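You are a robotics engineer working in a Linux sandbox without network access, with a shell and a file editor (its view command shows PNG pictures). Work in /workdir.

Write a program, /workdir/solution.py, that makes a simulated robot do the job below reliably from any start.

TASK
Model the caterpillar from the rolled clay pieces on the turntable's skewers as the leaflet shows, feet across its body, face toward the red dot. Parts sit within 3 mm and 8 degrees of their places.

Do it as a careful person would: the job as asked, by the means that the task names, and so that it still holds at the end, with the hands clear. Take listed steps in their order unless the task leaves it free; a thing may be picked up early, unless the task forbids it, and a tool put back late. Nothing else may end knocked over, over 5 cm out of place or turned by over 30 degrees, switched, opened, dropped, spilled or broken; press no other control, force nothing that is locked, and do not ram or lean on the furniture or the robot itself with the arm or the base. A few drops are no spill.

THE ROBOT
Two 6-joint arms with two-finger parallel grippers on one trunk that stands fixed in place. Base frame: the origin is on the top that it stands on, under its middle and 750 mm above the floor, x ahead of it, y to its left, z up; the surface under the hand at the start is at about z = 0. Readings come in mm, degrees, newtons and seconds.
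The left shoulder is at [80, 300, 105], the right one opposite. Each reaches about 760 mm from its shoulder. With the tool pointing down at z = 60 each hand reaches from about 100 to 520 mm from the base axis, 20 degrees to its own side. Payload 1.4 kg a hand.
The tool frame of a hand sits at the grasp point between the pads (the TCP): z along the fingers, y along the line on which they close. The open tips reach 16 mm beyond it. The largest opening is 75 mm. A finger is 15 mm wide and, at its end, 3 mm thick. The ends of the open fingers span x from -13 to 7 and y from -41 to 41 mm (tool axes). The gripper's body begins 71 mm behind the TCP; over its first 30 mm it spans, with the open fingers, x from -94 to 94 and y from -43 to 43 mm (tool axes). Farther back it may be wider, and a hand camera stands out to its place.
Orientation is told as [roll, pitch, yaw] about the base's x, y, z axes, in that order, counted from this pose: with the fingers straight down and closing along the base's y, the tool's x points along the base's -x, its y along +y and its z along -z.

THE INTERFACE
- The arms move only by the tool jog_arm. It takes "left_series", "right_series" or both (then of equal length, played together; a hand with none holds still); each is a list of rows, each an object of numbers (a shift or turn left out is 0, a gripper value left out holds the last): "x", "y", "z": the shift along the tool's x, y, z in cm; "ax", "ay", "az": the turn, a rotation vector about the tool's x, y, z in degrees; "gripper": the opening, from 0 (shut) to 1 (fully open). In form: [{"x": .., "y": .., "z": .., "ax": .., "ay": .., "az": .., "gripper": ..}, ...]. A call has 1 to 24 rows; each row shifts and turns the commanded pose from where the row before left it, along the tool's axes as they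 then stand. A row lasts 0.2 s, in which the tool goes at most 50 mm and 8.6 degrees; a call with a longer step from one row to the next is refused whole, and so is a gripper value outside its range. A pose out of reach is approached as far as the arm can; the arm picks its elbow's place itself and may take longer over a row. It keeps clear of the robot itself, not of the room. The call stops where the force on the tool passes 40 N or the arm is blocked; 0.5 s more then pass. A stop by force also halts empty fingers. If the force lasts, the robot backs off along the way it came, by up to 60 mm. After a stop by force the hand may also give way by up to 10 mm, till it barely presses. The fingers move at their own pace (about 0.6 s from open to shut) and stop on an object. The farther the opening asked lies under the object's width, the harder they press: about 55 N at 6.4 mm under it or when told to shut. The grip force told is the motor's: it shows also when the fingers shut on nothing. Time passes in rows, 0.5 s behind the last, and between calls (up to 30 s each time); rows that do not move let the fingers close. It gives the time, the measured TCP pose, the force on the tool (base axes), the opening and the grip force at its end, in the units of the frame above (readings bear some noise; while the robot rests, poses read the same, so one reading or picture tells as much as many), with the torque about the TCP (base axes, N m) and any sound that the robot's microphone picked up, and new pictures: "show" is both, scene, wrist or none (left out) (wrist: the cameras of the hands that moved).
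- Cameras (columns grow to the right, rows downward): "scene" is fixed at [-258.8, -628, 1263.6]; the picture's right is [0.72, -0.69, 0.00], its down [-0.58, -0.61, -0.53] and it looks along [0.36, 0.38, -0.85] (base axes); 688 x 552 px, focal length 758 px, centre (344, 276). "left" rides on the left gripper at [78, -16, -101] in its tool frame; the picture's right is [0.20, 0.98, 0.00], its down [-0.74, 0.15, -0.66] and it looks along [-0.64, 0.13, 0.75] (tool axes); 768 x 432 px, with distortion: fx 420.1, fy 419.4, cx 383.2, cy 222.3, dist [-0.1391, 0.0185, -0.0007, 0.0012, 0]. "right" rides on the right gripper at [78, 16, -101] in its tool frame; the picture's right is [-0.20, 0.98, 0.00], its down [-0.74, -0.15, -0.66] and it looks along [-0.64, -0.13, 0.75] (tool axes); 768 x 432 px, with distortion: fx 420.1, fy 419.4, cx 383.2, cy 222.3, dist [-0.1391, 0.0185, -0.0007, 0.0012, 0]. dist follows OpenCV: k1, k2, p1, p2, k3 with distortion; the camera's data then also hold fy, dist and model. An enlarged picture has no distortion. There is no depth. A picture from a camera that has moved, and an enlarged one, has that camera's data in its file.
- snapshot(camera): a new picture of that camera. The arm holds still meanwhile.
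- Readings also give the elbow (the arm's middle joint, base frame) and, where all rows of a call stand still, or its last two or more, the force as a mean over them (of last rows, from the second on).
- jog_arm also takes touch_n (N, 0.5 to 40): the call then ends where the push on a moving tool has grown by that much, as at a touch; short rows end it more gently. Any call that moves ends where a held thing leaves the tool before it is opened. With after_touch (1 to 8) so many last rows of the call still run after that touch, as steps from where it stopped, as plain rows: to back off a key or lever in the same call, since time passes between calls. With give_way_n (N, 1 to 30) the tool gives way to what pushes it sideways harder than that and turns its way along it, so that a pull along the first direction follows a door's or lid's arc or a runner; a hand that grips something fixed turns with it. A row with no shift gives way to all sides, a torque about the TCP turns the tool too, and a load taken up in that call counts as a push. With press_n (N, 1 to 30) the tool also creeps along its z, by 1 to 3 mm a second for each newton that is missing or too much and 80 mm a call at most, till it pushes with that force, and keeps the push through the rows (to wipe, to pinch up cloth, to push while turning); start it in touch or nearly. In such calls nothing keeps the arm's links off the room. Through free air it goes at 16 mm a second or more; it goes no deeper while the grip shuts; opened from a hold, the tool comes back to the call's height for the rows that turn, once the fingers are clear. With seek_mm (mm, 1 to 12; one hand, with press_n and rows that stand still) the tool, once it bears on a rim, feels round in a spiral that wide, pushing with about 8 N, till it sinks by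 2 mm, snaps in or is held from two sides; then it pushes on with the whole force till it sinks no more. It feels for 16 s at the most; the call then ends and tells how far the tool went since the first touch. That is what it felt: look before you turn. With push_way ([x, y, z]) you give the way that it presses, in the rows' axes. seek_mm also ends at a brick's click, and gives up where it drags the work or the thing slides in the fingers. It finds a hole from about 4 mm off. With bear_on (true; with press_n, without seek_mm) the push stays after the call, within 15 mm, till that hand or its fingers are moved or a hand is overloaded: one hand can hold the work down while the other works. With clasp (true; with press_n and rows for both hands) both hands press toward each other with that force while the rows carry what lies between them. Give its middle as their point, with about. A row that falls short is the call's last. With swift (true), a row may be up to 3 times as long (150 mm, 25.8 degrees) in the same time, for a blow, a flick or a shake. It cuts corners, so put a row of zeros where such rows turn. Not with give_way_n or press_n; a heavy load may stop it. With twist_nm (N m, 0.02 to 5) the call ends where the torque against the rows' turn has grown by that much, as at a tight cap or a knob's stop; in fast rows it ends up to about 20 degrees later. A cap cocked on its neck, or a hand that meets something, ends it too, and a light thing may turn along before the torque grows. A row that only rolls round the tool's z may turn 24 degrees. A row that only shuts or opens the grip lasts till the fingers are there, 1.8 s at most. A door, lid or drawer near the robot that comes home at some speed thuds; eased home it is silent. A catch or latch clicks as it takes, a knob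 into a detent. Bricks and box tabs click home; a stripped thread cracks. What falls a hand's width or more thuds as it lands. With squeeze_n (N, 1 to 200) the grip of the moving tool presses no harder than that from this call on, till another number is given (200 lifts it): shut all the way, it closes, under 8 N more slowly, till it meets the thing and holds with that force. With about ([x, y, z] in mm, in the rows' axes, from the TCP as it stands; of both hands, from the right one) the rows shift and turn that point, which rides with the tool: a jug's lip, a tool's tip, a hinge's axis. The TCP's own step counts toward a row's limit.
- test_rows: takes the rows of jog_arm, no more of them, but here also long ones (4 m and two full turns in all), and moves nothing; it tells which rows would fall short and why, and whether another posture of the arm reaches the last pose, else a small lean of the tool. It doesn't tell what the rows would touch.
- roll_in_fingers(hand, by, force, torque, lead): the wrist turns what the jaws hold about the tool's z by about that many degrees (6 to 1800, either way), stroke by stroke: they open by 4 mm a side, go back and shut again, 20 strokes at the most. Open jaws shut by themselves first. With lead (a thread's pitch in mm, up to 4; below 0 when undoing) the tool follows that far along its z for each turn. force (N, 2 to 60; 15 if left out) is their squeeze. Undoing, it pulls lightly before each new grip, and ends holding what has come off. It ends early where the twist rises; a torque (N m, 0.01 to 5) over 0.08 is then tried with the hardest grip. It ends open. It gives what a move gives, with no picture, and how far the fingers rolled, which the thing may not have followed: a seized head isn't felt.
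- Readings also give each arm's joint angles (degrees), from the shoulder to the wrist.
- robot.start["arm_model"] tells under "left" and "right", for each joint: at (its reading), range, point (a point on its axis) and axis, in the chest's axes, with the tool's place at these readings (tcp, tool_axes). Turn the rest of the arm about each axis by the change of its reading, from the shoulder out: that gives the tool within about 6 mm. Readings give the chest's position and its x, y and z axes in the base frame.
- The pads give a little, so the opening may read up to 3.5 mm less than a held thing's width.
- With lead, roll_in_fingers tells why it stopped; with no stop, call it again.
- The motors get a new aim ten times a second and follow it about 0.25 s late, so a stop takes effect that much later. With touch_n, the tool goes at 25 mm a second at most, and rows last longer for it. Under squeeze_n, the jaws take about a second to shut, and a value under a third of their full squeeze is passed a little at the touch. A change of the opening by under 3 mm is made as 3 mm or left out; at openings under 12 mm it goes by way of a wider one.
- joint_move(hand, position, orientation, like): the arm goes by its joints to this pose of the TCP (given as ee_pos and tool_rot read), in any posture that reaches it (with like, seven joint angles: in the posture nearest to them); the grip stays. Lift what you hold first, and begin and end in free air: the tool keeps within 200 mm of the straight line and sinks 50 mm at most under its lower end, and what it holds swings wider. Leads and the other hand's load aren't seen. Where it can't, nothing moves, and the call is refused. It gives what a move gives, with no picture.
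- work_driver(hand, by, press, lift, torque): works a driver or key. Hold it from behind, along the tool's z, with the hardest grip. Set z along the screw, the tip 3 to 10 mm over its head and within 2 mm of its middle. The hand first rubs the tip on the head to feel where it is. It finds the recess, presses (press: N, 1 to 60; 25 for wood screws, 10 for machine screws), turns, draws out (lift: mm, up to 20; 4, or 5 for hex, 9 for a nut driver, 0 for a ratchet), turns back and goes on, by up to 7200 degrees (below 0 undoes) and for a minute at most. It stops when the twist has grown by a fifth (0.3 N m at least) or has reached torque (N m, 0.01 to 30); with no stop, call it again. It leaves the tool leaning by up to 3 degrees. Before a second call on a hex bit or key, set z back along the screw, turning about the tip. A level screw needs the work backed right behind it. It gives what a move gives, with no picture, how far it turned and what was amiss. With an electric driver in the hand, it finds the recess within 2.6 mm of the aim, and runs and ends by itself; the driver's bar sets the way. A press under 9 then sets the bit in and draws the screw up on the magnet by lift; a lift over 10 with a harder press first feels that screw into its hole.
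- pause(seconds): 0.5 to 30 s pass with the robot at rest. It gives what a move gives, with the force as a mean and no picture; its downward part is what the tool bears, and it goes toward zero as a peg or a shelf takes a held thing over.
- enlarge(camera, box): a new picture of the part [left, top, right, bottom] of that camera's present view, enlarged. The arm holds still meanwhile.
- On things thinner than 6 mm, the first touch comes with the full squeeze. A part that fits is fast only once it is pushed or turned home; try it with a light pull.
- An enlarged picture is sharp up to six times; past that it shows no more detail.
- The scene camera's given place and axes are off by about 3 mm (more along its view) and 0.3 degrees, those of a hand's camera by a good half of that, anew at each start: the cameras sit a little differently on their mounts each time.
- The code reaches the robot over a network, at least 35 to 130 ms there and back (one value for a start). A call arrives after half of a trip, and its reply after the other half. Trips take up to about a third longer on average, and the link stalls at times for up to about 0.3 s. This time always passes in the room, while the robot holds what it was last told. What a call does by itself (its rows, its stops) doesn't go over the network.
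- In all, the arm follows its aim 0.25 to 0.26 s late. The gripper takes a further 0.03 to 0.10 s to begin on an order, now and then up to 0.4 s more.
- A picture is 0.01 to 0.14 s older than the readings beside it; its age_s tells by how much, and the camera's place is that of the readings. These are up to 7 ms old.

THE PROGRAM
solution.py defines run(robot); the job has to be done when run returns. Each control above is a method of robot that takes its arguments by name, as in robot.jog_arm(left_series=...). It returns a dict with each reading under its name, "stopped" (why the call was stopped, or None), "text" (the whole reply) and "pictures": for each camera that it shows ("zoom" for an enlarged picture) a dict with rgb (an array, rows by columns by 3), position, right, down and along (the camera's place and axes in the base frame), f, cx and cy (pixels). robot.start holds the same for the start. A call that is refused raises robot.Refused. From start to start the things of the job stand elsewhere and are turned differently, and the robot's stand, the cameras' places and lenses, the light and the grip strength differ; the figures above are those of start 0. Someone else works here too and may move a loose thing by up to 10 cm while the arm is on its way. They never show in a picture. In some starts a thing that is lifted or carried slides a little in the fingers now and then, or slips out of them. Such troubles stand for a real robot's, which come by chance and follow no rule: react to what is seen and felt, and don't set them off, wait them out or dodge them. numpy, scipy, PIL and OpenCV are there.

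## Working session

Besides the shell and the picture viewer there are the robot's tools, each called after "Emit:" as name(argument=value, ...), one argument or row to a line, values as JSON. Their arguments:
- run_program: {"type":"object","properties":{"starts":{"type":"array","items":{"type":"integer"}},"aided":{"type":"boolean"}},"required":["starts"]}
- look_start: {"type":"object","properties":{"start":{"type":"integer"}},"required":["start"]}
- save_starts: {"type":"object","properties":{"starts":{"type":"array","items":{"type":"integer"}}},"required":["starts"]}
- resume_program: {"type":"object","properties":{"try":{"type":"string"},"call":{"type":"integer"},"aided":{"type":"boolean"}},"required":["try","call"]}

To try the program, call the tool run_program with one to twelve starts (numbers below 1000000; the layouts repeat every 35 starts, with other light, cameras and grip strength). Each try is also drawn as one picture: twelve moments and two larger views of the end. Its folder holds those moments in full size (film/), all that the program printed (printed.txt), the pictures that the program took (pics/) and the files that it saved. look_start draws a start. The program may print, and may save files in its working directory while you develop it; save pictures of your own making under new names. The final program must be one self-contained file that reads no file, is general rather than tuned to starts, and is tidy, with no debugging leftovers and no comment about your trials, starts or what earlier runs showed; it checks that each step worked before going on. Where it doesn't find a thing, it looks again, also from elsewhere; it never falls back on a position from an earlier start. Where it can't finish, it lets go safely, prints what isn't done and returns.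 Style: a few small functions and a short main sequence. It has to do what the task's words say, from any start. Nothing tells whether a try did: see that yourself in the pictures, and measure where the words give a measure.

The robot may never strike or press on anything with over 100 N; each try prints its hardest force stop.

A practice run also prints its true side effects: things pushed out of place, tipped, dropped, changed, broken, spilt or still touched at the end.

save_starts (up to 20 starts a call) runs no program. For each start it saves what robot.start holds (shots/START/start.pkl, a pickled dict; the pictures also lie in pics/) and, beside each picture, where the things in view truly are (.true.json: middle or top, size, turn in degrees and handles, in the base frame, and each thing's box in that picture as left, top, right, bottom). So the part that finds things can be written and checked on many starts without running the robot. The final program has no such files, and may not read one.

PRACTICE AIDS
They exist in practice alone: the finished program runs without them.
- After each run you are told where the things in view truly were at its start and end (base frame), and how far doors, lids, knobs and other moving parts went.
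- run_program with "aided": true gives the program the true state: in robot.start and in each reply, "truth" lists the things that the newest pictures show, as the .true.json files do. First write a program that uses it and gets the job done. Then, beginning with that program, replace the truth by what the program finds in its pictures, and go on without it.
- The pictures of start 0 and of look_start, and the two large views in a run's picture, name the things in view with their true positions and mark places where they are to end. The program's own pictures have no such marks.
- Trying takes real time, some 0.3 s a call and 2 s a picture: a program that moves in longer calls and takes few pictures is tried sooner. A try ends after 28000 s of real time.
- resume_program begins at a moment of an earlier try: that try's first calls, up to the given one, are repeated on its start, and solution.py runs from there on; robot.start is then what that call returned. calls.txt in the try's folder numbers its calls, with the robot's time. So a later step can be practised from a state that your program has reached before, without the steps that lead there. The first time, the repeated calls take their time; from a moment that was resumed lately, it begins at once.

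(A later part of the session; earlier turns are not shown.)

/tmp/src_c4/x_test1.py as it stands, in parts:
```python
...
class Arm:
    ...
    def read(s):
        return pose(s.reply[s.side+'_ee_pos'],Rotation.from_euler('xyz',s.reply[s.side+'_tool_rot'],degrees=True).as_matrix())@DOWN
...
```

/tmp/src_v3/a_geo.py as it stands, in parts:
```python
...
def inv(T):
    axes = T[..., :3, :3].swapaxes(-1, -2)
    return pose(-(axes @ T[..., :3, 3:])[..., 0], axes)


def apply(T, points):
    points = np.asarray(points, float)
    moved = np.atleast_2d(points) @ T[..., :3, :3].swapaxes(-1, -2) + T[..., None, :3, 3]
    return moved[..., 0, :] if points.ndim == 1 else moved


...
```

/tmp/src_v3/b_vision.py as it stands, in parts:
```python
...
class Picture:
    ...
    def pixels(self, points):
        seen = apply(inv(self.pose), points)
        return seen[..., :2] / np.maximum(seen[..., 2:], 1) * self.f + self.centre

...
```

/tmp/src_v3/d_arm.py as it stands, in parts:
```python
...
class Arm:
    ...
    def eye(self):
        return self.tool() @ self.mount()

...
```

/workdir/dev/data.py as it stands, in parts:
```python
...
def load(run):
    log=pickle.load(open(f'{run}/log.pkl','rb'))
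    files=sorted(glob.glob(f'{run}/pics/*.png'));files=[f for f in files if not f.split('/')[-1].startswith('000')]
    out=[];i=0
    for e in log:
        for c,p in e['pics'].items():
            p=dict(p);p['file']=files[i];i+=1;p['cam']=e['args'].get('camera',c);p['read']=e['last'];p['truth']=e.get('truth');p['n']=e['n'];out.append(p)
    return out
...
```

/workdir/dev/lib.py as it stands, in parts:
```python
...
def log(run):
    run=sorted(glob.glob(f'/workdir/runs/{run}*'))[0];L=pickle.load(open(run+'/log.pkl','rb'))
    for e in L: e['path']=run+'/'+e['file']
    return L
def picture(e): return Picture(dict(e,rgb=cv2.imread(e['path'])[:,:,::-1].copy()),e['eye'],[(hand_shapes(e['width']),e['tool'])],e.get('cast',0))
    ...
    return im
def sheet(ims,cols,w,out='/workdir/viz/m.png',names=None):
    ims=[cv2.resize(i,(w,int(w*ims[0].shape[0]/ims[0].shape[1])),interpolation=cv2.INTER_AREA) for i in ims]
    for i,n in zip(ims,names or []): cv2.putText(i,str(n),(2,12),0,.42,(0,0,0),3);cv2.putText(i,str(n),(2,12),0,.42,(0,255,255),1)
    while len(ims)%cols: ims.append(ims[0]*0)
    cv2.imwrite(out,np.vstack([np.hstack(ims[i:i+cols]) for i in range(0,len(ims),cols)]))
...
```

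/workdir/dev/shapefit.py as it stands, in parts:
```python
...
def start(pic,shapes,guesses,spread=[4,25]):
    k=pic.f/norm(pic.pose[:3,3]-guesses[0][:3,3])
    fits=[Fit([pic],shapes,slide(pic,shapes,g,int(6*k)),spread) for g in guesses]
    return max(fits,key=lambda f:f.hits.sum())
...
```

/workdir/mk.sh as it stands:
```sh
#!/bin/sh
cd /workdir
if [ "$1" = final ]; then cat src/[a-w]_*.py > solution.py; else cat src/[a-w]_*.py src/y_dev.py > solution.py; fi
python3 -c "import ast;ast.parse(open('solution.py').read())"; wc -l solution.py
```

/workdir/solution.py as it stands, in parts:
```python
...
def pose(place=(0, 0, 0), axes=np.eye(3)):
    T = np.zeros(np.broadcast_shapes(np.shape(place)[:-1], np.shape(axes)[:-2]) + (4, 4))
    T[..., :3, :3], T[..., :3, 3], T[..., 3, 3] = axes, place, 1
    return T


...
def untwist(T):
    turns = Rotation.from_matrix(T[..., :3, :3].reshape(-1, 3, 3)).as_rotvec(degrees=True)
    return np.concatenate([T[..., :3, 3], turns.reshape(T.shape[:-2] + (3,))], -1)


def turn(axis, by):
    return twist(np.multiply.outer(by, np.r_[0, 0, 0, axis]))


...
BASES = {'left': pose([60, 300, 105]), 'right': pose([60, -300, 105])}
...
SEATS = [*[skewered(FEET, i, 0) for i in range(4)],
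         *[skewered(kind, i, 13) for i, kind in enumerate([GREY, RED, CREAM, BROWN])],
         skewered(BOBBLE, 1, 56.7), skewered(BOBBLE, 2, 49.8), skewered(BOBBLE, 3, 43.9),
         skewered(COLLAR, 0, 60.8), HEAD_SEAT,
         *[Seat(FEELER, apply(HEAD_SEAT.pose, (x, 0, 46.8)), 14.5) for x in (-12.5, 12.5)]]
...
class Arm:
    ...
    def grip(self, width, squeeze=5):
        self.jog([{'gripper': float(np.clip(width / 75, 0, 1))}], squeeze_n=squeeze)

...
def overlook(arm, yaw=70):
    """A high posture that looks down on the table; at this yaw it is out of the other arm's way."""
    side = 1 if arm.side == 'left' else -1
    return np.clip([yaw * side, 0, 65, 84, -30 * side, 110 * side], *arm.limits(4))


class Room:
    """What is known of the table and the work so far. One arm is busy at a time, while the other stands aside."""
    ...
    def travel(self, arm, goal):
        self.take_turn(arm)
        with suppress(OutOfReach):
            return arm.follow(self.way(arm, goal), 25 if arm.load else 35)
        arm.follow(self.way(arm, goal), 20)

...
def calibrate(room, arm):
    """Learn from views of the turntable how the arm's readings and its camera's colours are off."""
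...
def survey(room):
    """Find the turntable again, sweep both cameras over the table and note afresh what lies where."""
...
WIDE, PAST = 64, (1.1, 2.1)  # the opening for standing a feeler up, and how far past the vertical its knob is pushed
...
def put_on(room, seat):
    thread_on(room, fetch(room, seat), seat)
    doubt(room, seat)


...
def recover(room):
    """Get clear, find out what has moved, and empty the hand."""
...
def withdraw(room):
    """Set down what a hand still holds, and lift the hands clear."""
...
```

```bash
cd /workdir; cat > /tmp/h_wall.py <<'E'

def _run(robot):
    robot.start['pictures']={side:robot.snapshot(camera=side)['pictures'][side] for side in BASES}
    room=Room(robot);room.built={s:s.pose for s in SEATS[:5]};room.true=dict.fromkeys(SEATS[:5],True)
    room.turntable=pose([376,-56,46])@turn(Z,-90);room.leaflet=pose([516,-56,0])
    for arm in room.arms: arm.grip(WIDE);room.travel(arm,overlook(arm))
    for arm in room.arms: calibrate(room,arm)
    survey(room);print('leaflet',untwist(room.leaflet),'board',untwist(room.board))
    for n in range(2):
        try:
            put_on(room,SEATS[5]);print('seated');break
        except Trouble as e:
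            print(e);recover(room);print('leaflet',untwist(room.leaflet))
    withdraw(room)
E
./mk.sh; cat /tmp/h_wall.py >> solution.py; sed -n 405,414p runs/061_start268/calls.txt
```

```text
1843 solution.py
405 620.5 s jog_arm
406 622.6 s jog_arm
407 623.7 s jog_arm
408 623.8 s enlarge
409 627.4 s jog_arm
410 629.3 s jog_arm
411 630.1 s jog_arm
412 635.6 s jog_arm
413 635.7 s enlarge
414 639.1 s jog_arm
```

Emit:
resume_program(
  try="061_start268",
  call=412,
  aided=true,
)

```text
start 268: the program ran to its end; ended at 904 s after 161 calls; force stops 0; side effects: none; picture: runs/062_start268/film.png
truly, at the start (base frame, mm): modelling turntable middle [376.0, -56.0, 74.0], turned -90.0 degrees; grey clay ball middle [137.0, 282.0, 25.0], turned 51.0 degrees; pair of clay feet middle [409.0, 196.0, 17.0], turned 51.0 degrees; red clay ball middle [541.0, 237.0, 22.0], turned -27.0 degrees; yellow clay bobble middle [348.0, -259.0, 19.0], turned -135.0 degrees; pair of clay feet middle [387.0, 411.0, 7.0], turned 72.0 degrees; cream clay ball middle [139.0, 65.0, 19.0], turned 11.0 degrees; yellow clay bobble middle [313.0, -417.0, 19.0], turned -122.0 degrees; pair of clay feet middle [301.0, 293.0, 17.0], turned 14.0 degrees; brown clay ball middle [270.0, 384.0, 15.0], turned -11.0 degrees; yellow clay bobble middle [487.0, -299.0, 19.0], turned 126.0 degrees; blue clay collar middle [191.0, -224.0, 14.0], turned -19.0 degrees; green clay head middle [204.0, -315.0, 35.0], turned 180.0 degrees; red clay feeler middle [215.0, -422.0, 16.0], turned 105.0 degrees; red clay feeler middle [280.0, -251.0, 16.0], turned -133.0 degrees; caterpillar ware board middle [356.0, -56.0, 12.0], turned -90.0 degrees
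truly, at the end (base frame, mm): modelling turntable middle [376.0, -56.0, 74.0], turned -90.0 degrees; pair of clay feet middle [377.0, -93.0, 53.0], turned 91.0 degrees; grey clay ball middle [372.0, 2.0, 83.0], turned -84.0 degrees; pair of clay feet middle [382.0, -48.0, 53.0], turned 91.0 degrees; red clay ball middle [712.0, 299.0, 23.0], turned 123.0 degrees; yellow clay bobble middle [348.0, -259.0, 19.0], turned -135.0 degrees; pair of clay feet middle [368.0, -131.0, 53.0], turned 89.0 degrees; cream clay ball middle [139.0, 65.0, 19.0], turned 11.0 degrees; yellow clay bobble middle [313.0, -417.0, 19.0], turned -122.0 degrees; pair of clay feet middle [373.0, 2.0, 53.0], turned 92.0 degrees; brown clay ball middle [270.0, 384.0, 15.0], turned -11.0 degrees; yellow clay bobble middle [487.0, -299.0, 19.0], turned 126.0 degrees; blue clay collar middle [191.0, -224.0, 13.0], turned -19.0 degrees; green clay head middle [204.0, -315.0, 35.0], turned 180.0 degrees; red clay feeler middle [215.0, -422.0, 16.0], turned 105.0 degrees; red clay feeler middle [280.0, -251.0, 16.0], turned -133.0 degrees
leaflet [530.7 -87.    0.   -0.    0.   -1.7] board [355.2 -56.6  -0.    0.    0.   -0.1]
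the fingers missed the red ball
leaflet [530.8 -86.7   0.   -0.    0.   -1.5]
the fingers missed the red ball
leaflet [530.4 -86.1   0.   -0.    0.   -1.5]
built 5 t 904.0 calls 158 pics 64
```

```bash
cd /workdir; cut -c1-230 runs/062_start268/dev.txt | tail -50; cat dev/s.py | head -40; sed -n 1,42p src/c_models.py
```

```text
[27 t677 v8] calibrate left [-1.   1.2 -1.2  0.1  0.1  0.1 -0.2  0.3  0.1 -0.5  0.5 -0.  -0.1 -0.1  0.1  0.  -1.6  0.  -0.7 -0.1 -0.  -0. ] [-1.5  3.4  0.5]
[49 t721 v17] calibrate right [ 0.7  3.9 -2.1 -0.  -1.1 -0.   0.6  0.2  0.6 -0.6  4.2  0.  -0.   0.3  0.2  0.   0.5 -0.4 -1.7 -0.2 -0.  -0.1] [-0.5  6.8  0. ]
[74 t761 v28] survey 10 cream 0.71 [138  66] feele 0.67 [ 290 -262] bobbl 0.65 [ 348 -260] bobbl 0.63 [ 312 -418] bobbl 0.63 [ 486 -300] head 0.61 [ 202 -314] feele 0.60 [ 198 -426] colla 0.55 [ 190 -228] brown 0.53 [270 384] red 
[77 t774 v30]    examine red ball q0.87 m0 at [713.9 300.1  23.4] tilt 91 moved [-4.1  0.1  2.3] 90.6 true [712.0, 299.0, 23.0] 82 123.0
[80 t777 v32]    examine red ball q0.72 m0 at [713.  298.5  23.1] tilt 72 moved [-1.   2.5  2. ] 71.7 true [712.0, 299.0, 23.0] 82 123.0
[83 t780 v34]    examine red ball q0.88 m0 at [714.  300.2  24.5] tilt 23 moved [-4.   4.2  3.4] 22.5 true [712.0, 299.0, 23.0] 82 123.0
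[86 t784 v36]    examine red ball q0.95 m2 at [714.6 301.   25.4] tilt 80 moved [-3.4  5.   4.3] 80.5 true [712.0, 299.0, 23.0] 82 123.0
[87 t786 v36] best_grasp red ball 41.3 left pitch -43 slant -25 46.0
[89 t790 v37]    approach red ball q0.94 m2 at [715.3 301.   24. ] tilt 81 moved [0.7 0.1 1. ] 0.8 true [712.0, 299.0, 23.0] 82 123.0
[91 t793 v37]       straight 2 2 err [-3.1  0.1  3.3] 0.4deg F [-3.1  0.3  0.2] 56.4
[92 t794 v37] STOP stopped in row 2 (left hand): the force on the tool changed by as much as was asked; the commanded pose now lies on the row's line, as far along as the tool got
[92 t794 v37]       straight 1 1 err [-22.7  -0.2   6.7] 2.2deg F [ 1.2  0.4 -0.3] 56.4
[94 t796 v37] put_on TROUBLE Trouble the fingers missed the red ball ['put_on', 'fetch', 'take_up', 'grasp']
[119 t834 v48] survey 10 cream 0.71 [138  66] feele 0.66 [ 290 -262] bobbl 0.64 [ 312 -418] bobbl 0.64 [ 348 -260] bobbl 0.61 [ 488 -300] feele 0.60 [ 200 -428] head 0.59 [ 204 -316] colla 0.54 [ 192 -228] brown 0.52 [270 384] red
[123 t846 v50]    examine red ball q0.88 m1 at [714.1 300.9  23.1] tilt 85 moved [-1.9  0.9  2. ] 84.7 true [712.0, 299.0, 23.0] 82 123.0
[123 t846 v50] best_grasp red ball 26.1 left pitch -47 slant -16 46.0
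[125 t853 v51]    approach red ball q0.87 m0 at [715.9 300.9  24.8] tilt 93 moved [ 1.8 -0.   1.8] 8.6 true [712.0, 299.0, 23.0] 82 123.0
[125 t853 v51] best_grasp red ball 25.6 left pitch -40 slant -31 46.0
[127 t856 v52]    approach red ball q1.00 m1 at [715.5 299.7  25.9] tilt 94 moved [-0.5 -1.2  1. ] 3.2 true [712.0, 299.0, 23.0] 82 123.0
[129 t859 v52]       straight 2 2 err [-11.9  -5.8   9.5] 1.3deg F [-0.6  0.3 -0.6] 56.4
[130 t860 v52] STOP stopped in row 1 (left hand): the force on the tool changed by as much as was asked; the commanded pose now lies on the row's line, as far along as the tool got
[130 t860 v52]       straight 1 1 err [-27.8 -13.   19.9] 1.9deg F [0.9 0.1 0. ] 56.4
[132 t862 v52] put_on TROUBLE Trouble the fingers missed the red ball ['put_on', 'fetch', 'take_up', 'grasp']
[157 t897 v63] survey 10 cream 0.72 [138  64] feele 0.66 [ 290 -262] bobbl 0.63 [ 348 -260] bobbl 0.63 [ 312 -416] bobbl 0.62 [ 486 -300] head 0.62 [ 202 -314] feele 0.61 [ 200 -426] colla 0.56 [ 192 -228] brown 0.53 [270 384] red
exec(open('/workdir/dev/lib.py').read())
idx=[i for a in sys.argv[2:] for i in (range(int(a.split('-')[0]),int(a.split('-')[1])+1) if '-' in a else [int(a)])]
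show(sys.argv[1],idx,3 if len(idx)<10 else 4,620 if len(idx)<10 else 470)


# ---------------------------------------------------------------- the things
# Shapes serve for seeing them; beads, rows of (x, y, z, radius), for keeping clear of them.

def chain(start, end, radius, count):
    return np.c_[np.linspace(start, end, count), np.full(count, radius)]


def carry(T, beads):
    moved = apply(T, beads[:, :3])
    return np.concatenate([moved, np.broadcast_to(beads[:, 3:], moved.shape[:-1] + (1,))], -1)


def ring(radius, at, facing, spacing=1):
    return Shape(lathe([(radius, 0)], at), spacing, facing)


FINGER = np.array([(16, -5, 3), (-12, -29, 7), (-33, -46, 14), (-62, -94, 22)])  # z, back edge's x, thickness
HAND_BEADS = np.vstack([chain((-44, 0, -100), (-44, 0, -200), 34, 4), chain((-10, 0, -122), (60, 0, -114), 16, 4),
                        chain((88, -17, -110), (88, 17, -110), 20, 2), chain((-85, -25, -100), (-85, 25, -100), 16, 3)])


def hand_shapes(width):
    sections = [grid([back, 7], [width / 2, width / 2 + thick], [z]) for z, back, thick in FINGER]
    fingers = [Shape(np.vstack(pair) * [1, side, 1]) for pair in zip(sections, sections[1:]) for side in (1, -1)]
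    return fingers + [Shape(grid([-94, 9], np.array([-1, 1]) * max(56, width / 2 + 25), [-62, -95]))]


def hand_corners(width):
    z = np.array([16, 11, 5, -3, -12, -33, -62, -95])
    backs, thicks = (np.interp(-z, -FINGER[:, 0], FINGER[:, i]) for i in (1, 2))
    return np.vstack([grid([back, (back + 7) / 2, 7], np.outer([1, -1], [width / 2, width / 2 + thick]).ravel(), [h],
                           [(16 - h) / 20]) for h, back, thick in zip(z, backs, thicks)])


BOARD_TOP, TURNTABLE_TOP = 10, 46
WOOD = np.array([0.24, 0.39, 0.29])
DOT = np.array([0, -91.9, 0.2])
SKEWERS = np.array([(-57.7, -3.7, 92), (-7.7, 6.3, 66.9), (37.1, 2.2, 60.6), (75, -7.9, 54.6)])  # their tips
TURNTABLE = [Shape(lathe([(111.2, -0.4)], count=360), 4, Z), ring(7.9, DOT, Z, 2.2),
             *[Shape(lathe([(2.35, 0), (2.35, h - 3), (1, h)], (x, y, 0), 24), 1.6) for x, y, h in SKEWERS]]
```

```bash
cd /workdir; cat dev/lib.py | head -50; python3 - <<'E'
import pickle,cv2,numpy as np
d='/workdir/runs/062_start268/';L=pickle.load(open(d+'log.pkl','rb'))
idx=[29,31,33,35,49,37]
ims=[]
for i in idx:
    im=cv2.imread(d+L[i]['file']);print(i,im.shape,L[i]['eye'][:3,3].round());cv2.putText(im,str(i),(5,20),0,.7,(0,0,255),2);ims.append(cv2.resize(im,(768,432)))
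cv2.imwrite('/workdir/viz/m.png',np.vstack([np.hstack(ims[i:i+2]) for i in range(0,6,2)]))
E
```

```text
import pickle,time,glob,json,os,sys
for _f in sorted(glob.glob('/workdir/src/[a-w]_*.py')): exec(compile(open(_f).read(),_f,'exec'))
np.set_printoptions(precision=2,suppress=True,linewidth=200)
def log(run):
    run=sorted(glob.glob(f'/workdir/runs/{run}*'))[0];L=pickle.load(open(run+'/log.pkl','rb'))
    for e in L: e['path']=run+'/'+e['file']
    return L
def picture(e): return Picture(dict(e,rgb=cv2.imread(e['path'])[:,:,::-1].copy()),e['eye'],[(hand_shapes(e['width']),e['tool'])],e.get('cast',0))
def fake(n):
    class R: start=pickle.load(open(f'/workdir/shots/{n}/start.pkl','rb'))
    return Room(R)
def draw(pic,shapes,T,im=None,col=(0,255,0),k=1):
    im=cv2.resize(pic.rgb[:,:,::-1],None,fx=k,fy=k,interpolation=cv2.INTER_CUBIC) if im is None else im
    P=outline(pic,shapes,T)[0]
    for u in pic.pixels(apply(T,P)): cv2.circle(im,tuple(map(int,((u+.5)*k-.5)*16)),18,col,-1,cv2.LINE_AA,4)
    return im
def sheet(ims,cols,w,out='/workdir/viz/m.png',names=None):
    ims=[cv2.resize(i,(w,int(w*ims[0].shape[0]/ims[0].shape[1])),interpolation=cv2.INTER_AREA) for i in ims]
    for i,n in zip(ims,names or []): cv2.putText(i,str(n),(2,12),0,.42,(0,0,0),3);cv2.putText(i,str(n),(2,12),0,.42,(0,255,255),1)
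    while len(ims)%cols: ims.append(ims[0]*0)
    cv2.imwrite(out,np.vstack([np.hstack(ims[i:i+cols]) for i in range(0,len(ims),cols)]))
def crop(pic,im,c,r):
    u=pic.pixels(np.array(c,float));s=r*pic.f/apply(inv(pic.pose),np.array(c,float))[2]/200
    return cv2.warpAffine(im,np.array([[s,0,u[0]-200*s],[0,s,u[1]-200*s]]),(400,400),flags=cv2.INTER_CUBIC|cv2.WARP_INVERSE_MAP)
RUNS=('012','013_start3','013_start9','013_start14','013_start39')
def truths(L): return pickle.load(open(os.path.dirname(L[0]['path'])+'/truth.pkl','rb'))
def furniture(L):
    T=truths(L);t=[t for t in T if 'turntable' in t['name']][0];TT=pose([*t['centre'][:2],46])@turn(Z,t['yaw'])
    b=[t for t in T if 'board' in t['name']];B=pose([*b[0]['centre'][:2],0])@turn(Z,b[0]['yaw']+90) if b else pose([t['centre'][0]-20,t['centre'][1],0])
    return TT,B,B@pose([167.5,-14,0])
def replay(L,TT,shapes,verbose=False):
    """redo the calibration from the 'cal' pictures and set every entry's eye and tool"""
    room=fake(0);sig=[]
    for arm in room.arms:
        mine=[e for e in L if e['side']==arm.side];arm.given_mount=mine[0]['given_mount']
        for e in mine:
            if e['tag']!='cal': continue
            arm.reading=lambda:e['reading'];pic=picture(e);seen=inv(pic.pose)@TT;pic.pose=arm.eye();pic.blockers=[(hand_shapes(75),arm.tool())]
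            fit=max((Fit([pic],shapes,g,[20,6]) for g in (slide(pic,shapes,pic.pose@seen,45),pic.pose@seen)),key=lambda f:f.quality)
            if fit.quality>.65: sig.append(arm.learn(fit,TT))
        for e in mine: arm.reading=lambda:e['reading'];e['eye'],e['tool']=arm.eye(),arm.tool()
        if verbose: print(arm.errors)
    return sig
KIND={k.name:k for k in KINDS}
def show(run,idx,cols=4,w=480,overlay=True):
    L=log(run);ims=[];names=[]
    for i in idx:
        f=glob.glob(os.path.dirname(L[0]['path'])+f'/v{i:03d}_*')[0];im=cv2.imread(f)
        if i<len(L) and overlay:
            for k,g,s,T,q,m in L[i].get('fits',[]): im=draw(picture(L[i]),KIND[k].shapes,T,im)
29 (435, 768, 3) [629. 257. 205.]
31 (435, 768, 3) [632. 365. 245.]
33 (435, 768, 3) [509. 429. 223.]
35 (435, 768, 3) [576. 116. 246.]
49 (435, 768, 3) [631. 273. 209.]
37 (435, 768, 3) [557. 247.  75.]
```

View /workdir/viz/m.png

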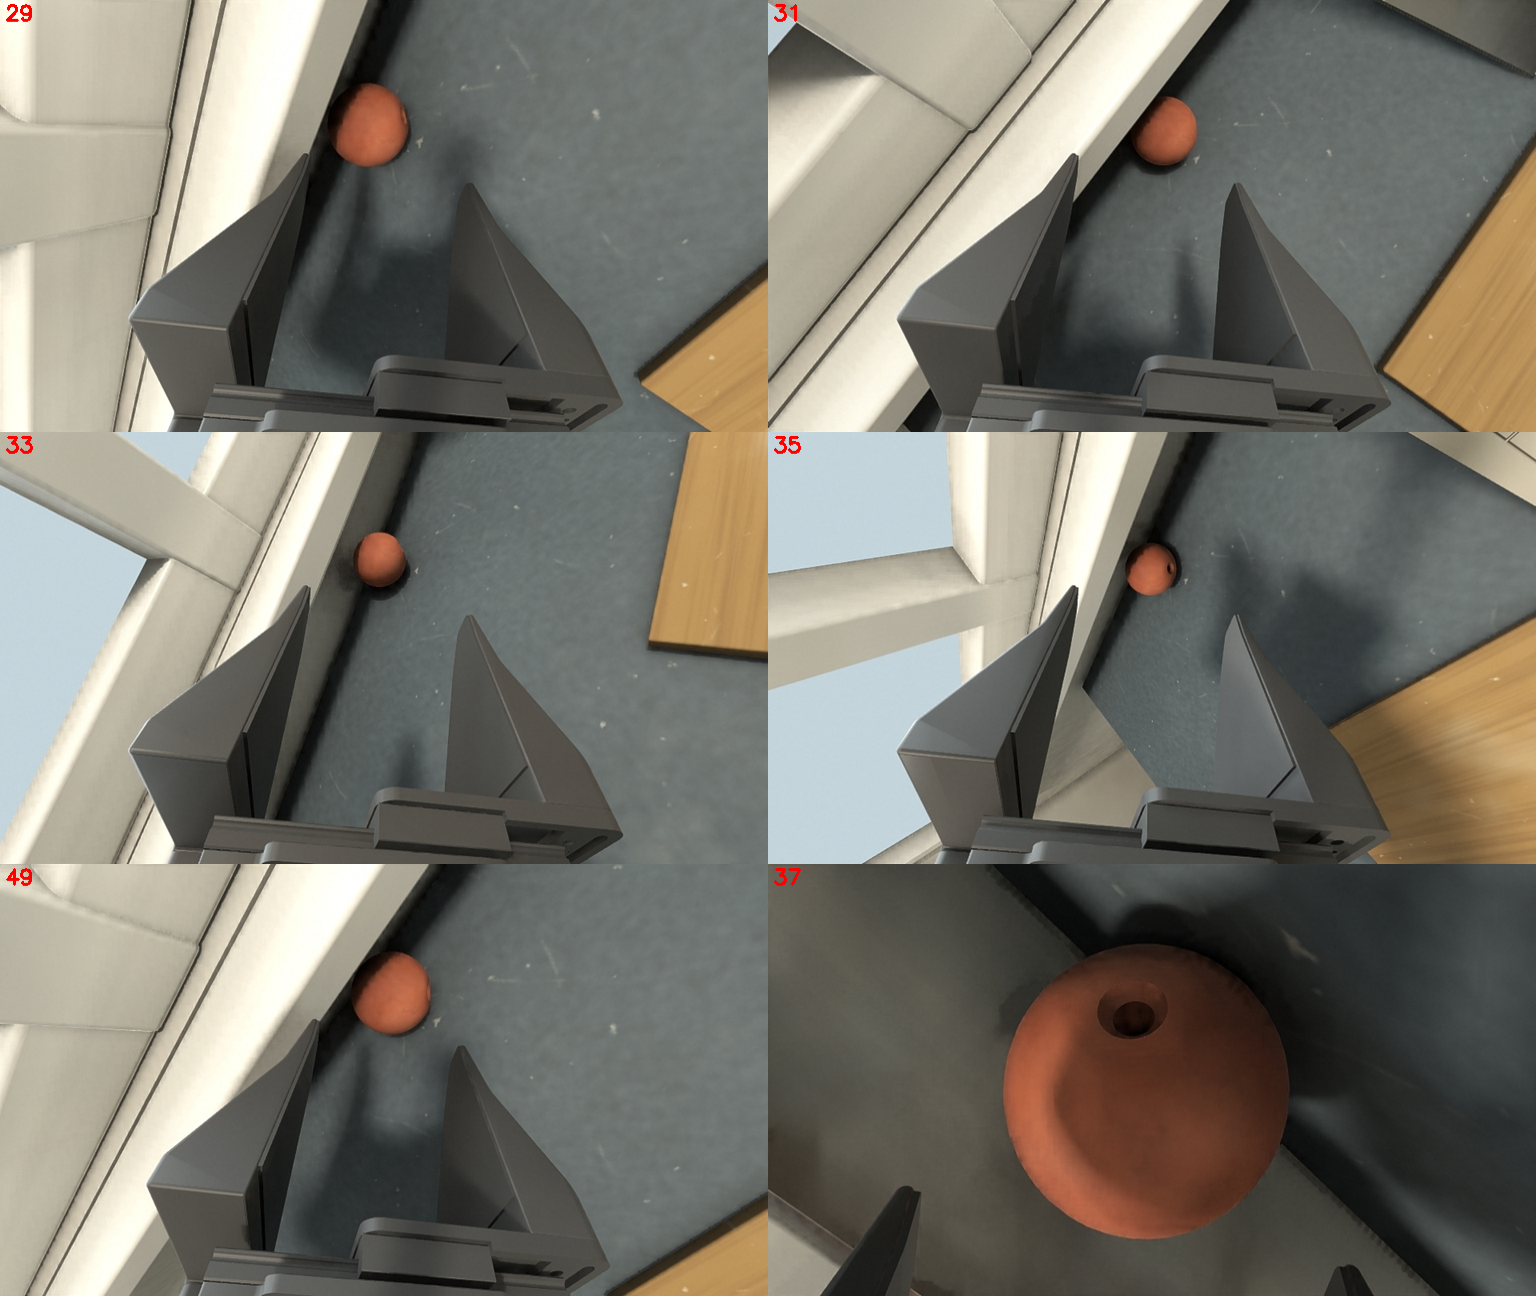

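```bash
cd /workdir; cat > /tmp/sill.py <<'E'
exec(open('/workdir/dev/lib.py').read())
L=log('062');xs,zs=np.arange(640,800,.25),np.arange(200,-10,-.25);out=np.zeros((len(zs),len(xs),3))
cols={29:(1,0,0),33:(0,1,0),35:(0,0,1),31:(.6,.6,0)}
for i,c in cols.items():
    p=picture(L[i]);g=p.rgb.astype(np.float32).mean(2);eye=p.pose[:3,3]
    a=np.radians(np.arange(-100,20,.05));prof=[]
    for y in np.arange(100,520,6):
        P=eye+np.c_[np.cos(a)*200,np.full(len(a),y-eye[1]),np.sin(a)*200]
        u=p.pixels(P);ok=(u[:,0]>2)&(u[:,0]<765)&(u[:,1]>2)&(u[:,1]<140)&(apply(inv(p.pose),P)[:,2]>0)
        v=cv2.remap(g,u[None,:,0].astype('f4'),u[None,:,1].astype('f4'),cv2.INTER_LINEAR)[0];v[~ok]=np.nan;prof.append(v)
    d=abs(np.nan_to_num(np.nanmedian(np.gradient(np.array(prof),axis=1),0)))
    A=np.arctan2(zs[:,None]-eye[2],xs[None]-eye[0]);out+=np.interp(A,a,d)[...,None].clip(max=2.5)/2.5*np.array(c)*220
out=out.clip(0,255).astype(np.uint8)
for x in range(640,800,20): cv2.putText(out,str(x),(int((x-640)*4),835),0,.45,(255,255,255));cv2.line(out,(int((x-640)*4),0),(int((x-640)*4),840),(60,60,60))
for z in range(0,200,20): cv2.putText(out,str(z),(0,int((200-z)*4)),0,.45,(255,255,255));cv2.line(out,(0,int((200-z)*4)),(640,int((200-z)*4)),(60,60,60))
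cv2.imwrite('/workdir/viz/m.png',cv2.resize(out,None,fx=1.4,fy=1.4))
E
python3 /tmp/sill.py 2>/dev/null
```

```text
(no output)
```

View /workdir/viz/m.png

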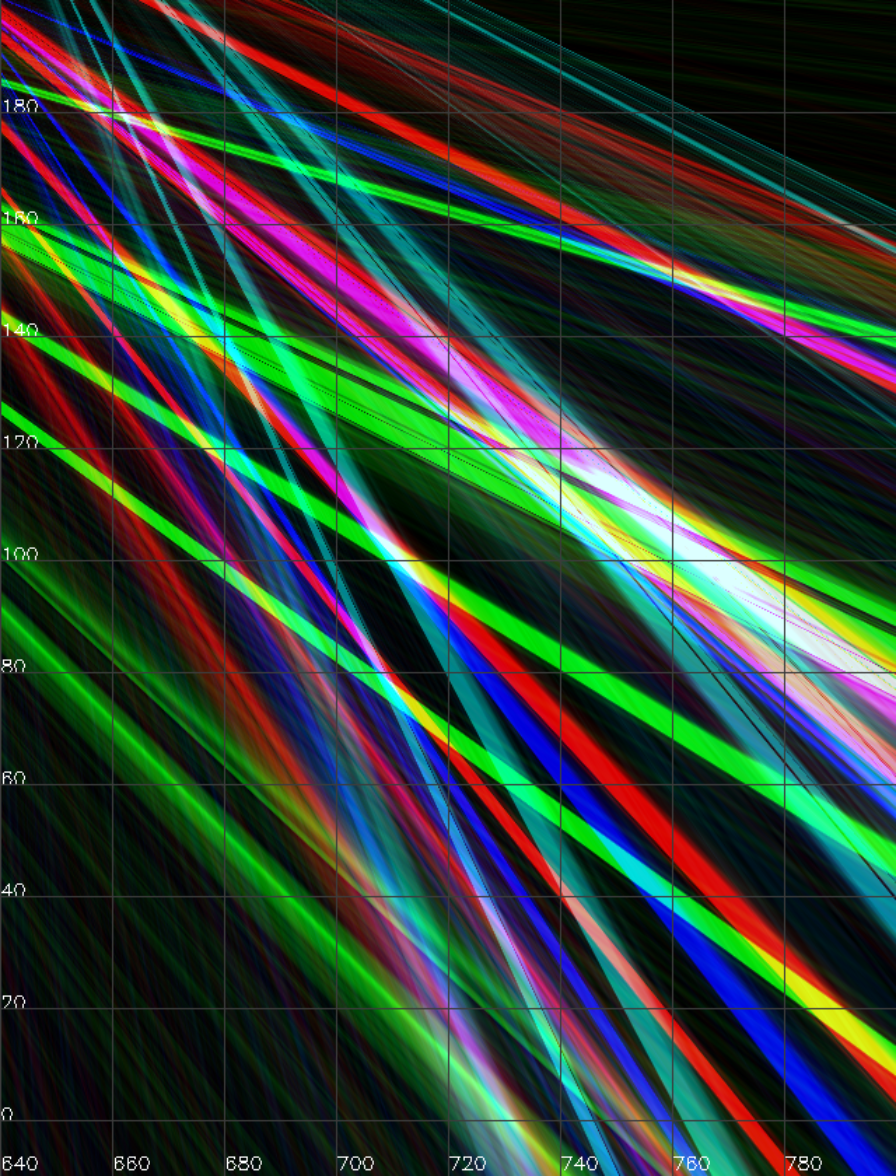

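```bash
cd /workdir; grep -h "leaflet\|^" /dev/null; python3 - <<'E'
import pickle,glob,numpy as np
exec(open('/workdir/dev/lib.py').read())
for d in sorted(glob.glob('/workdir/runs/04[5-9]*')+glob.glob('/workdir/runs/05*')):
    try: L=pickle.load(open(d+'/log.pkl','rb'))
    except Exception: continue
    e=[e for e in L if e['board'] is not None]
    if e: e=e[0];print(d[-12:],'tt',e['turntable'][:2,3].round(),'board',untwist(e['board'])[[0,1,5]].round(1),'leaflet',e['leaflet'][:2,3].round(),untwist(e['leaflet'])[5].round(1))
E
sed -n 49,104p src/c_models.py
```

```text
045_start104 tt [ 372. -258.] board [ 351.6 -254.2   -0.3] leaflet [ 520. -272.] -0.2
046_start104 tt [ 372. -258.] board [ 351.6 -254.2   -0.3] leaflet [ 520. -272.] -0.2
/047_start45 tt [ 364. -102.] board [ 344.  -101.1    0.6] leaflet [ 513. -115.] 0.6
/047_start46 tt [377. -73.] board [355.7 -73.1  -0.2] leaflet [ 528. -105.] -0.8
/047_start48 tt [371. -64.] board [350.7 -63.4  -1.3] leaflet [527. -87.] -0.3
/047_start53 tt [ 365. -138.] board [ 344.6 -137.7    0.7] leaflet [ 521. -141.] -0.4
/047_start56 tt [378. -79.] board [357.6 -79.   -2.5] leaflet [ 525. -101.] -2.7
/047_start57 tt [371.  31.] board [351.5  30.6  -0. ] leaflet [520.  15.] -0.0
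/048_start58 tt [381. -56.] board [360.1 -55.7  -0.4] leaflet [536. -87.] -1.7
/048_start60 tt [368. -39.] board [347.7 -39.5   2. ] leaflet [519. -61.] 1.5
/048_start62 tt [376. -58.] board [355.8 -58.   -0.9] leaflet [525. -74.] -1.1
/048_start63 tt [380. -68.] board [359.3 -67.1  -1.9] leaflet [528. -86.] -2.1
/048_start64 tt [361.  43.] board [340.6  42.    1.3] leaflet [509.  30.] 1.4
/048_start65 tt [ 355. -143.] board [ 336.4 -144.8    0.7] leaflet [ 504. -157.] 0.6
/048_start66 tt [297. -21.] board [299.6 -22.7  -0.6] leaflet [470. -34.] -0.1
/048_start67 tt [372. -65.] board [351.7 -65.1   0.7] leaflet [522. -76.] 0.7
/048_start68 tt [362. -68.] board [340.7 -67.6   0.1] leaflet [520. -71.] 1.0
049_start103 tt [365. -68.] board [344.5 -67.7   0.1] leaflet [524. -70.] 0.8
/049_start72 tt [ 321. -103.] board [ 301.6 -103.2   -1.1] leaflet [ 470. -120.] -1.1
/049_start77 tt [369. -56.] board [349.8 -56.    1.2] leaflet [519. -66.] 1.2
/049_start82 tt [356.  68.] board [336.2  65.7   2.2] leaflet [514.  41.] 1.3
/049_start85 tt [ 378. -167.] board [ 358.1 -164.6   -2.3] leaflet [ 534. -172.] -2.8
/049_start89 tt [376. -24.] board [355.5 -24.    0.1] leaflet [530. -28.] 0.7
052_start157 tt [382.  51.] board [362.9  47.7  -2. ] leaflet [538.  35.] -0.8
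052_start160 tt [ 383. -189.] board [ 363.4 -186.7   -6. ] leaflet [ 530. -219.] -6.4
052_start166 tt [ 373. -166.] board [ 352.8 -164.2   -1.2] leaflet [ 521. -182.] -1.8
054_start184 tt [347. -82.] board [354.9 -84.9  -3.1] leaflet [ 523. -110.] -3.0
054_start192 tt [386.  48.] board [365.7  48.3  -1.8] leaflet [543.  36.] -0.7
054_start194 tt [378. -24.] board [357.5 -25.3  -0.3] leaflet [532. -28.] 0.3
054_start195 tt [ 386. -190.] board [ 366.1 -185.1   -5.7] leaflet [ 532. -218.] -6.0
054_start201 tt [ 373. -160.] board [ 352.8 -157.9   -0.9] leaflet [ 521. -176.] -1.4
054_start208 tt [362. -69.] board [340.8 -68.8   0.2] leaflet [519. -72.] 1.0
055_start192 tt [387.  49.] board [367.1  49.   -1.5] leaflet [544.  36.] -0.3
056_start192 tt [385.  48.] board [364.6  47.1  -1.6] leaflet [542.  37.] -0.7
056_start195 tt [ 385. -190.] board [ 363.8 -186.9   -5.9] leaflet [ 531. -218.] -6.5
056_start201 tt [ 372. -160.] board [ 351.5 -158.4   -1.2] leaflet [ 521. -176.] -1.4
BOARD_SOLID = Shape(grid([-160, 160], [-400, 400], [0, BOARD_TOP]))
LEAFLET = [Shape([(0, -210, 0), (0, 210, 0), (145, 210, 265), (145, -210, 265)], 8, unit(np.array([-265, 0, 145])))]
LEAFLET_SOLID = Shape(np.vstack([grid([0, 193], [-210, 210], [0]), grid([138, 150], [-210, 210], [265])]))
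WALL_SOLID = Shape(grid([205, 400], [-1500, 1500], [0, 1500]))
PLATE_GUARD = Shape(grid([-38, 38], [-105, 105], [-105, -60]))  # the robot keeps its hands out of this, under each arm
MAST_SOLIDS = [Shape(lathe([(49, 0), (49, 40), (44, 75)], count=16)),
               Shape(np.vstack([lathe([(26, 60)], count=12), lathe([(26, 600)], (-180, 0, 0), 12)]))]


class Kind:
    """A sort of part. Its origin is where the fingers pinch it, and its z axis runs up the hole. Its underside is
    `foot` below the origin, the fingertips go `tip_room` past it, and a spin by `period` makes no odds."""

    def __init__(self, name, tint, foot, shapes, beads, tip_room, period=15):
        self.name, self.tint, self.foot, self.shapes, self.period = name, np.array(tint), foot, shapes, period
        self.beads = np.array(beads, float)
        self.radius = (norm(self.beads[:, :3]) + self.beads[:, 3]).max()
        self.girth, self.tip_room = min(self.radius, 2.5 * self.beads[0, 3]), tip_room
        self.solids = [shape for shape in shapes if shape.facing is None]
        self.skin = np.vstack([shape.points[::3] for shape in self.solids])
        marks = [(shape.points.mean(0), shape) for shape in shapes if shape.facing is not None]
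        self.circles = np.array([[*bead, 0, 0, 0] for bead in self.beads]
                                + [[*at, norm(shape.points - at).max(), *shape.facing] for at, shape in marks])

    def height(self, poses):
        """How far the part reaches below its origin."""
        return -(poses[..., 2, :3] @ self.skin.T).min(-1)

    def difference(self, A, B):
        """The angle between two attitudes, but for spins that make no odds."""
        spin = angle(A[..., :3, 1], B[..., :3, 1]) + self.period / 2
        return np.maximum(angle(A[..., :3, 2], B[..., :3, 2]), abs(spin % self.period - self.period / 2))


def funnel(height):
    way = np.sign(height)
    return [ring(5.05, (0, 0, height), way * Z), ring(3, (0, 0, height - 2 * way), way * Z)]


def top_hole(radius, x=0):
    rim = lathe([(3, 0)], (x, 0, 0))
    rim[:, 2] = np.sqrt(radius ** 2 - norm(rim) ** 2)
    return Shape(rim, 0.8, unit(rim.mean(0)))


def eyeball(azimuth):
    T = turn(Z, azimuth) @ turn(X, 70.5)
    return Shape(apply(T, lathe(oval(4.45, 2.6, 0), (0, 0, 25.1), 24)), 1, unit(T[:3, 2] + Z / 7))


def ball(name, tint, radius, foot, marks, tip_room=8, period=15):
    shapes = [Shape(lathe(oval(radius, radius, -foot)), radius / 10), *funnel(-foot), *marks]
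    return Kind(name, tint, foot, shapes, [(0, 0, 0, radius)], tip_room, period)


GREY = ball('grey ball', (0.09, 0.13, 0.37), 25, 23.1, [top_hole(25)])
```

```bash
cd /workdir; python3 - <<'E'
import cv2,glob,numpy as np
ims=[cv2.resize(cv2.imread(glob.glob(f'/workdir/shots/{s}/pics/*scene.png')[0]),(268,215),interpolation=cv2.INTER_AREA) for s in range(35)]
cv2.imwrite('/workdir/viz/m.png',np.vstack([np.hstack(ims[i:i+7]) for i in range(0,35,7)]))
E
```

```text
(no output)
```

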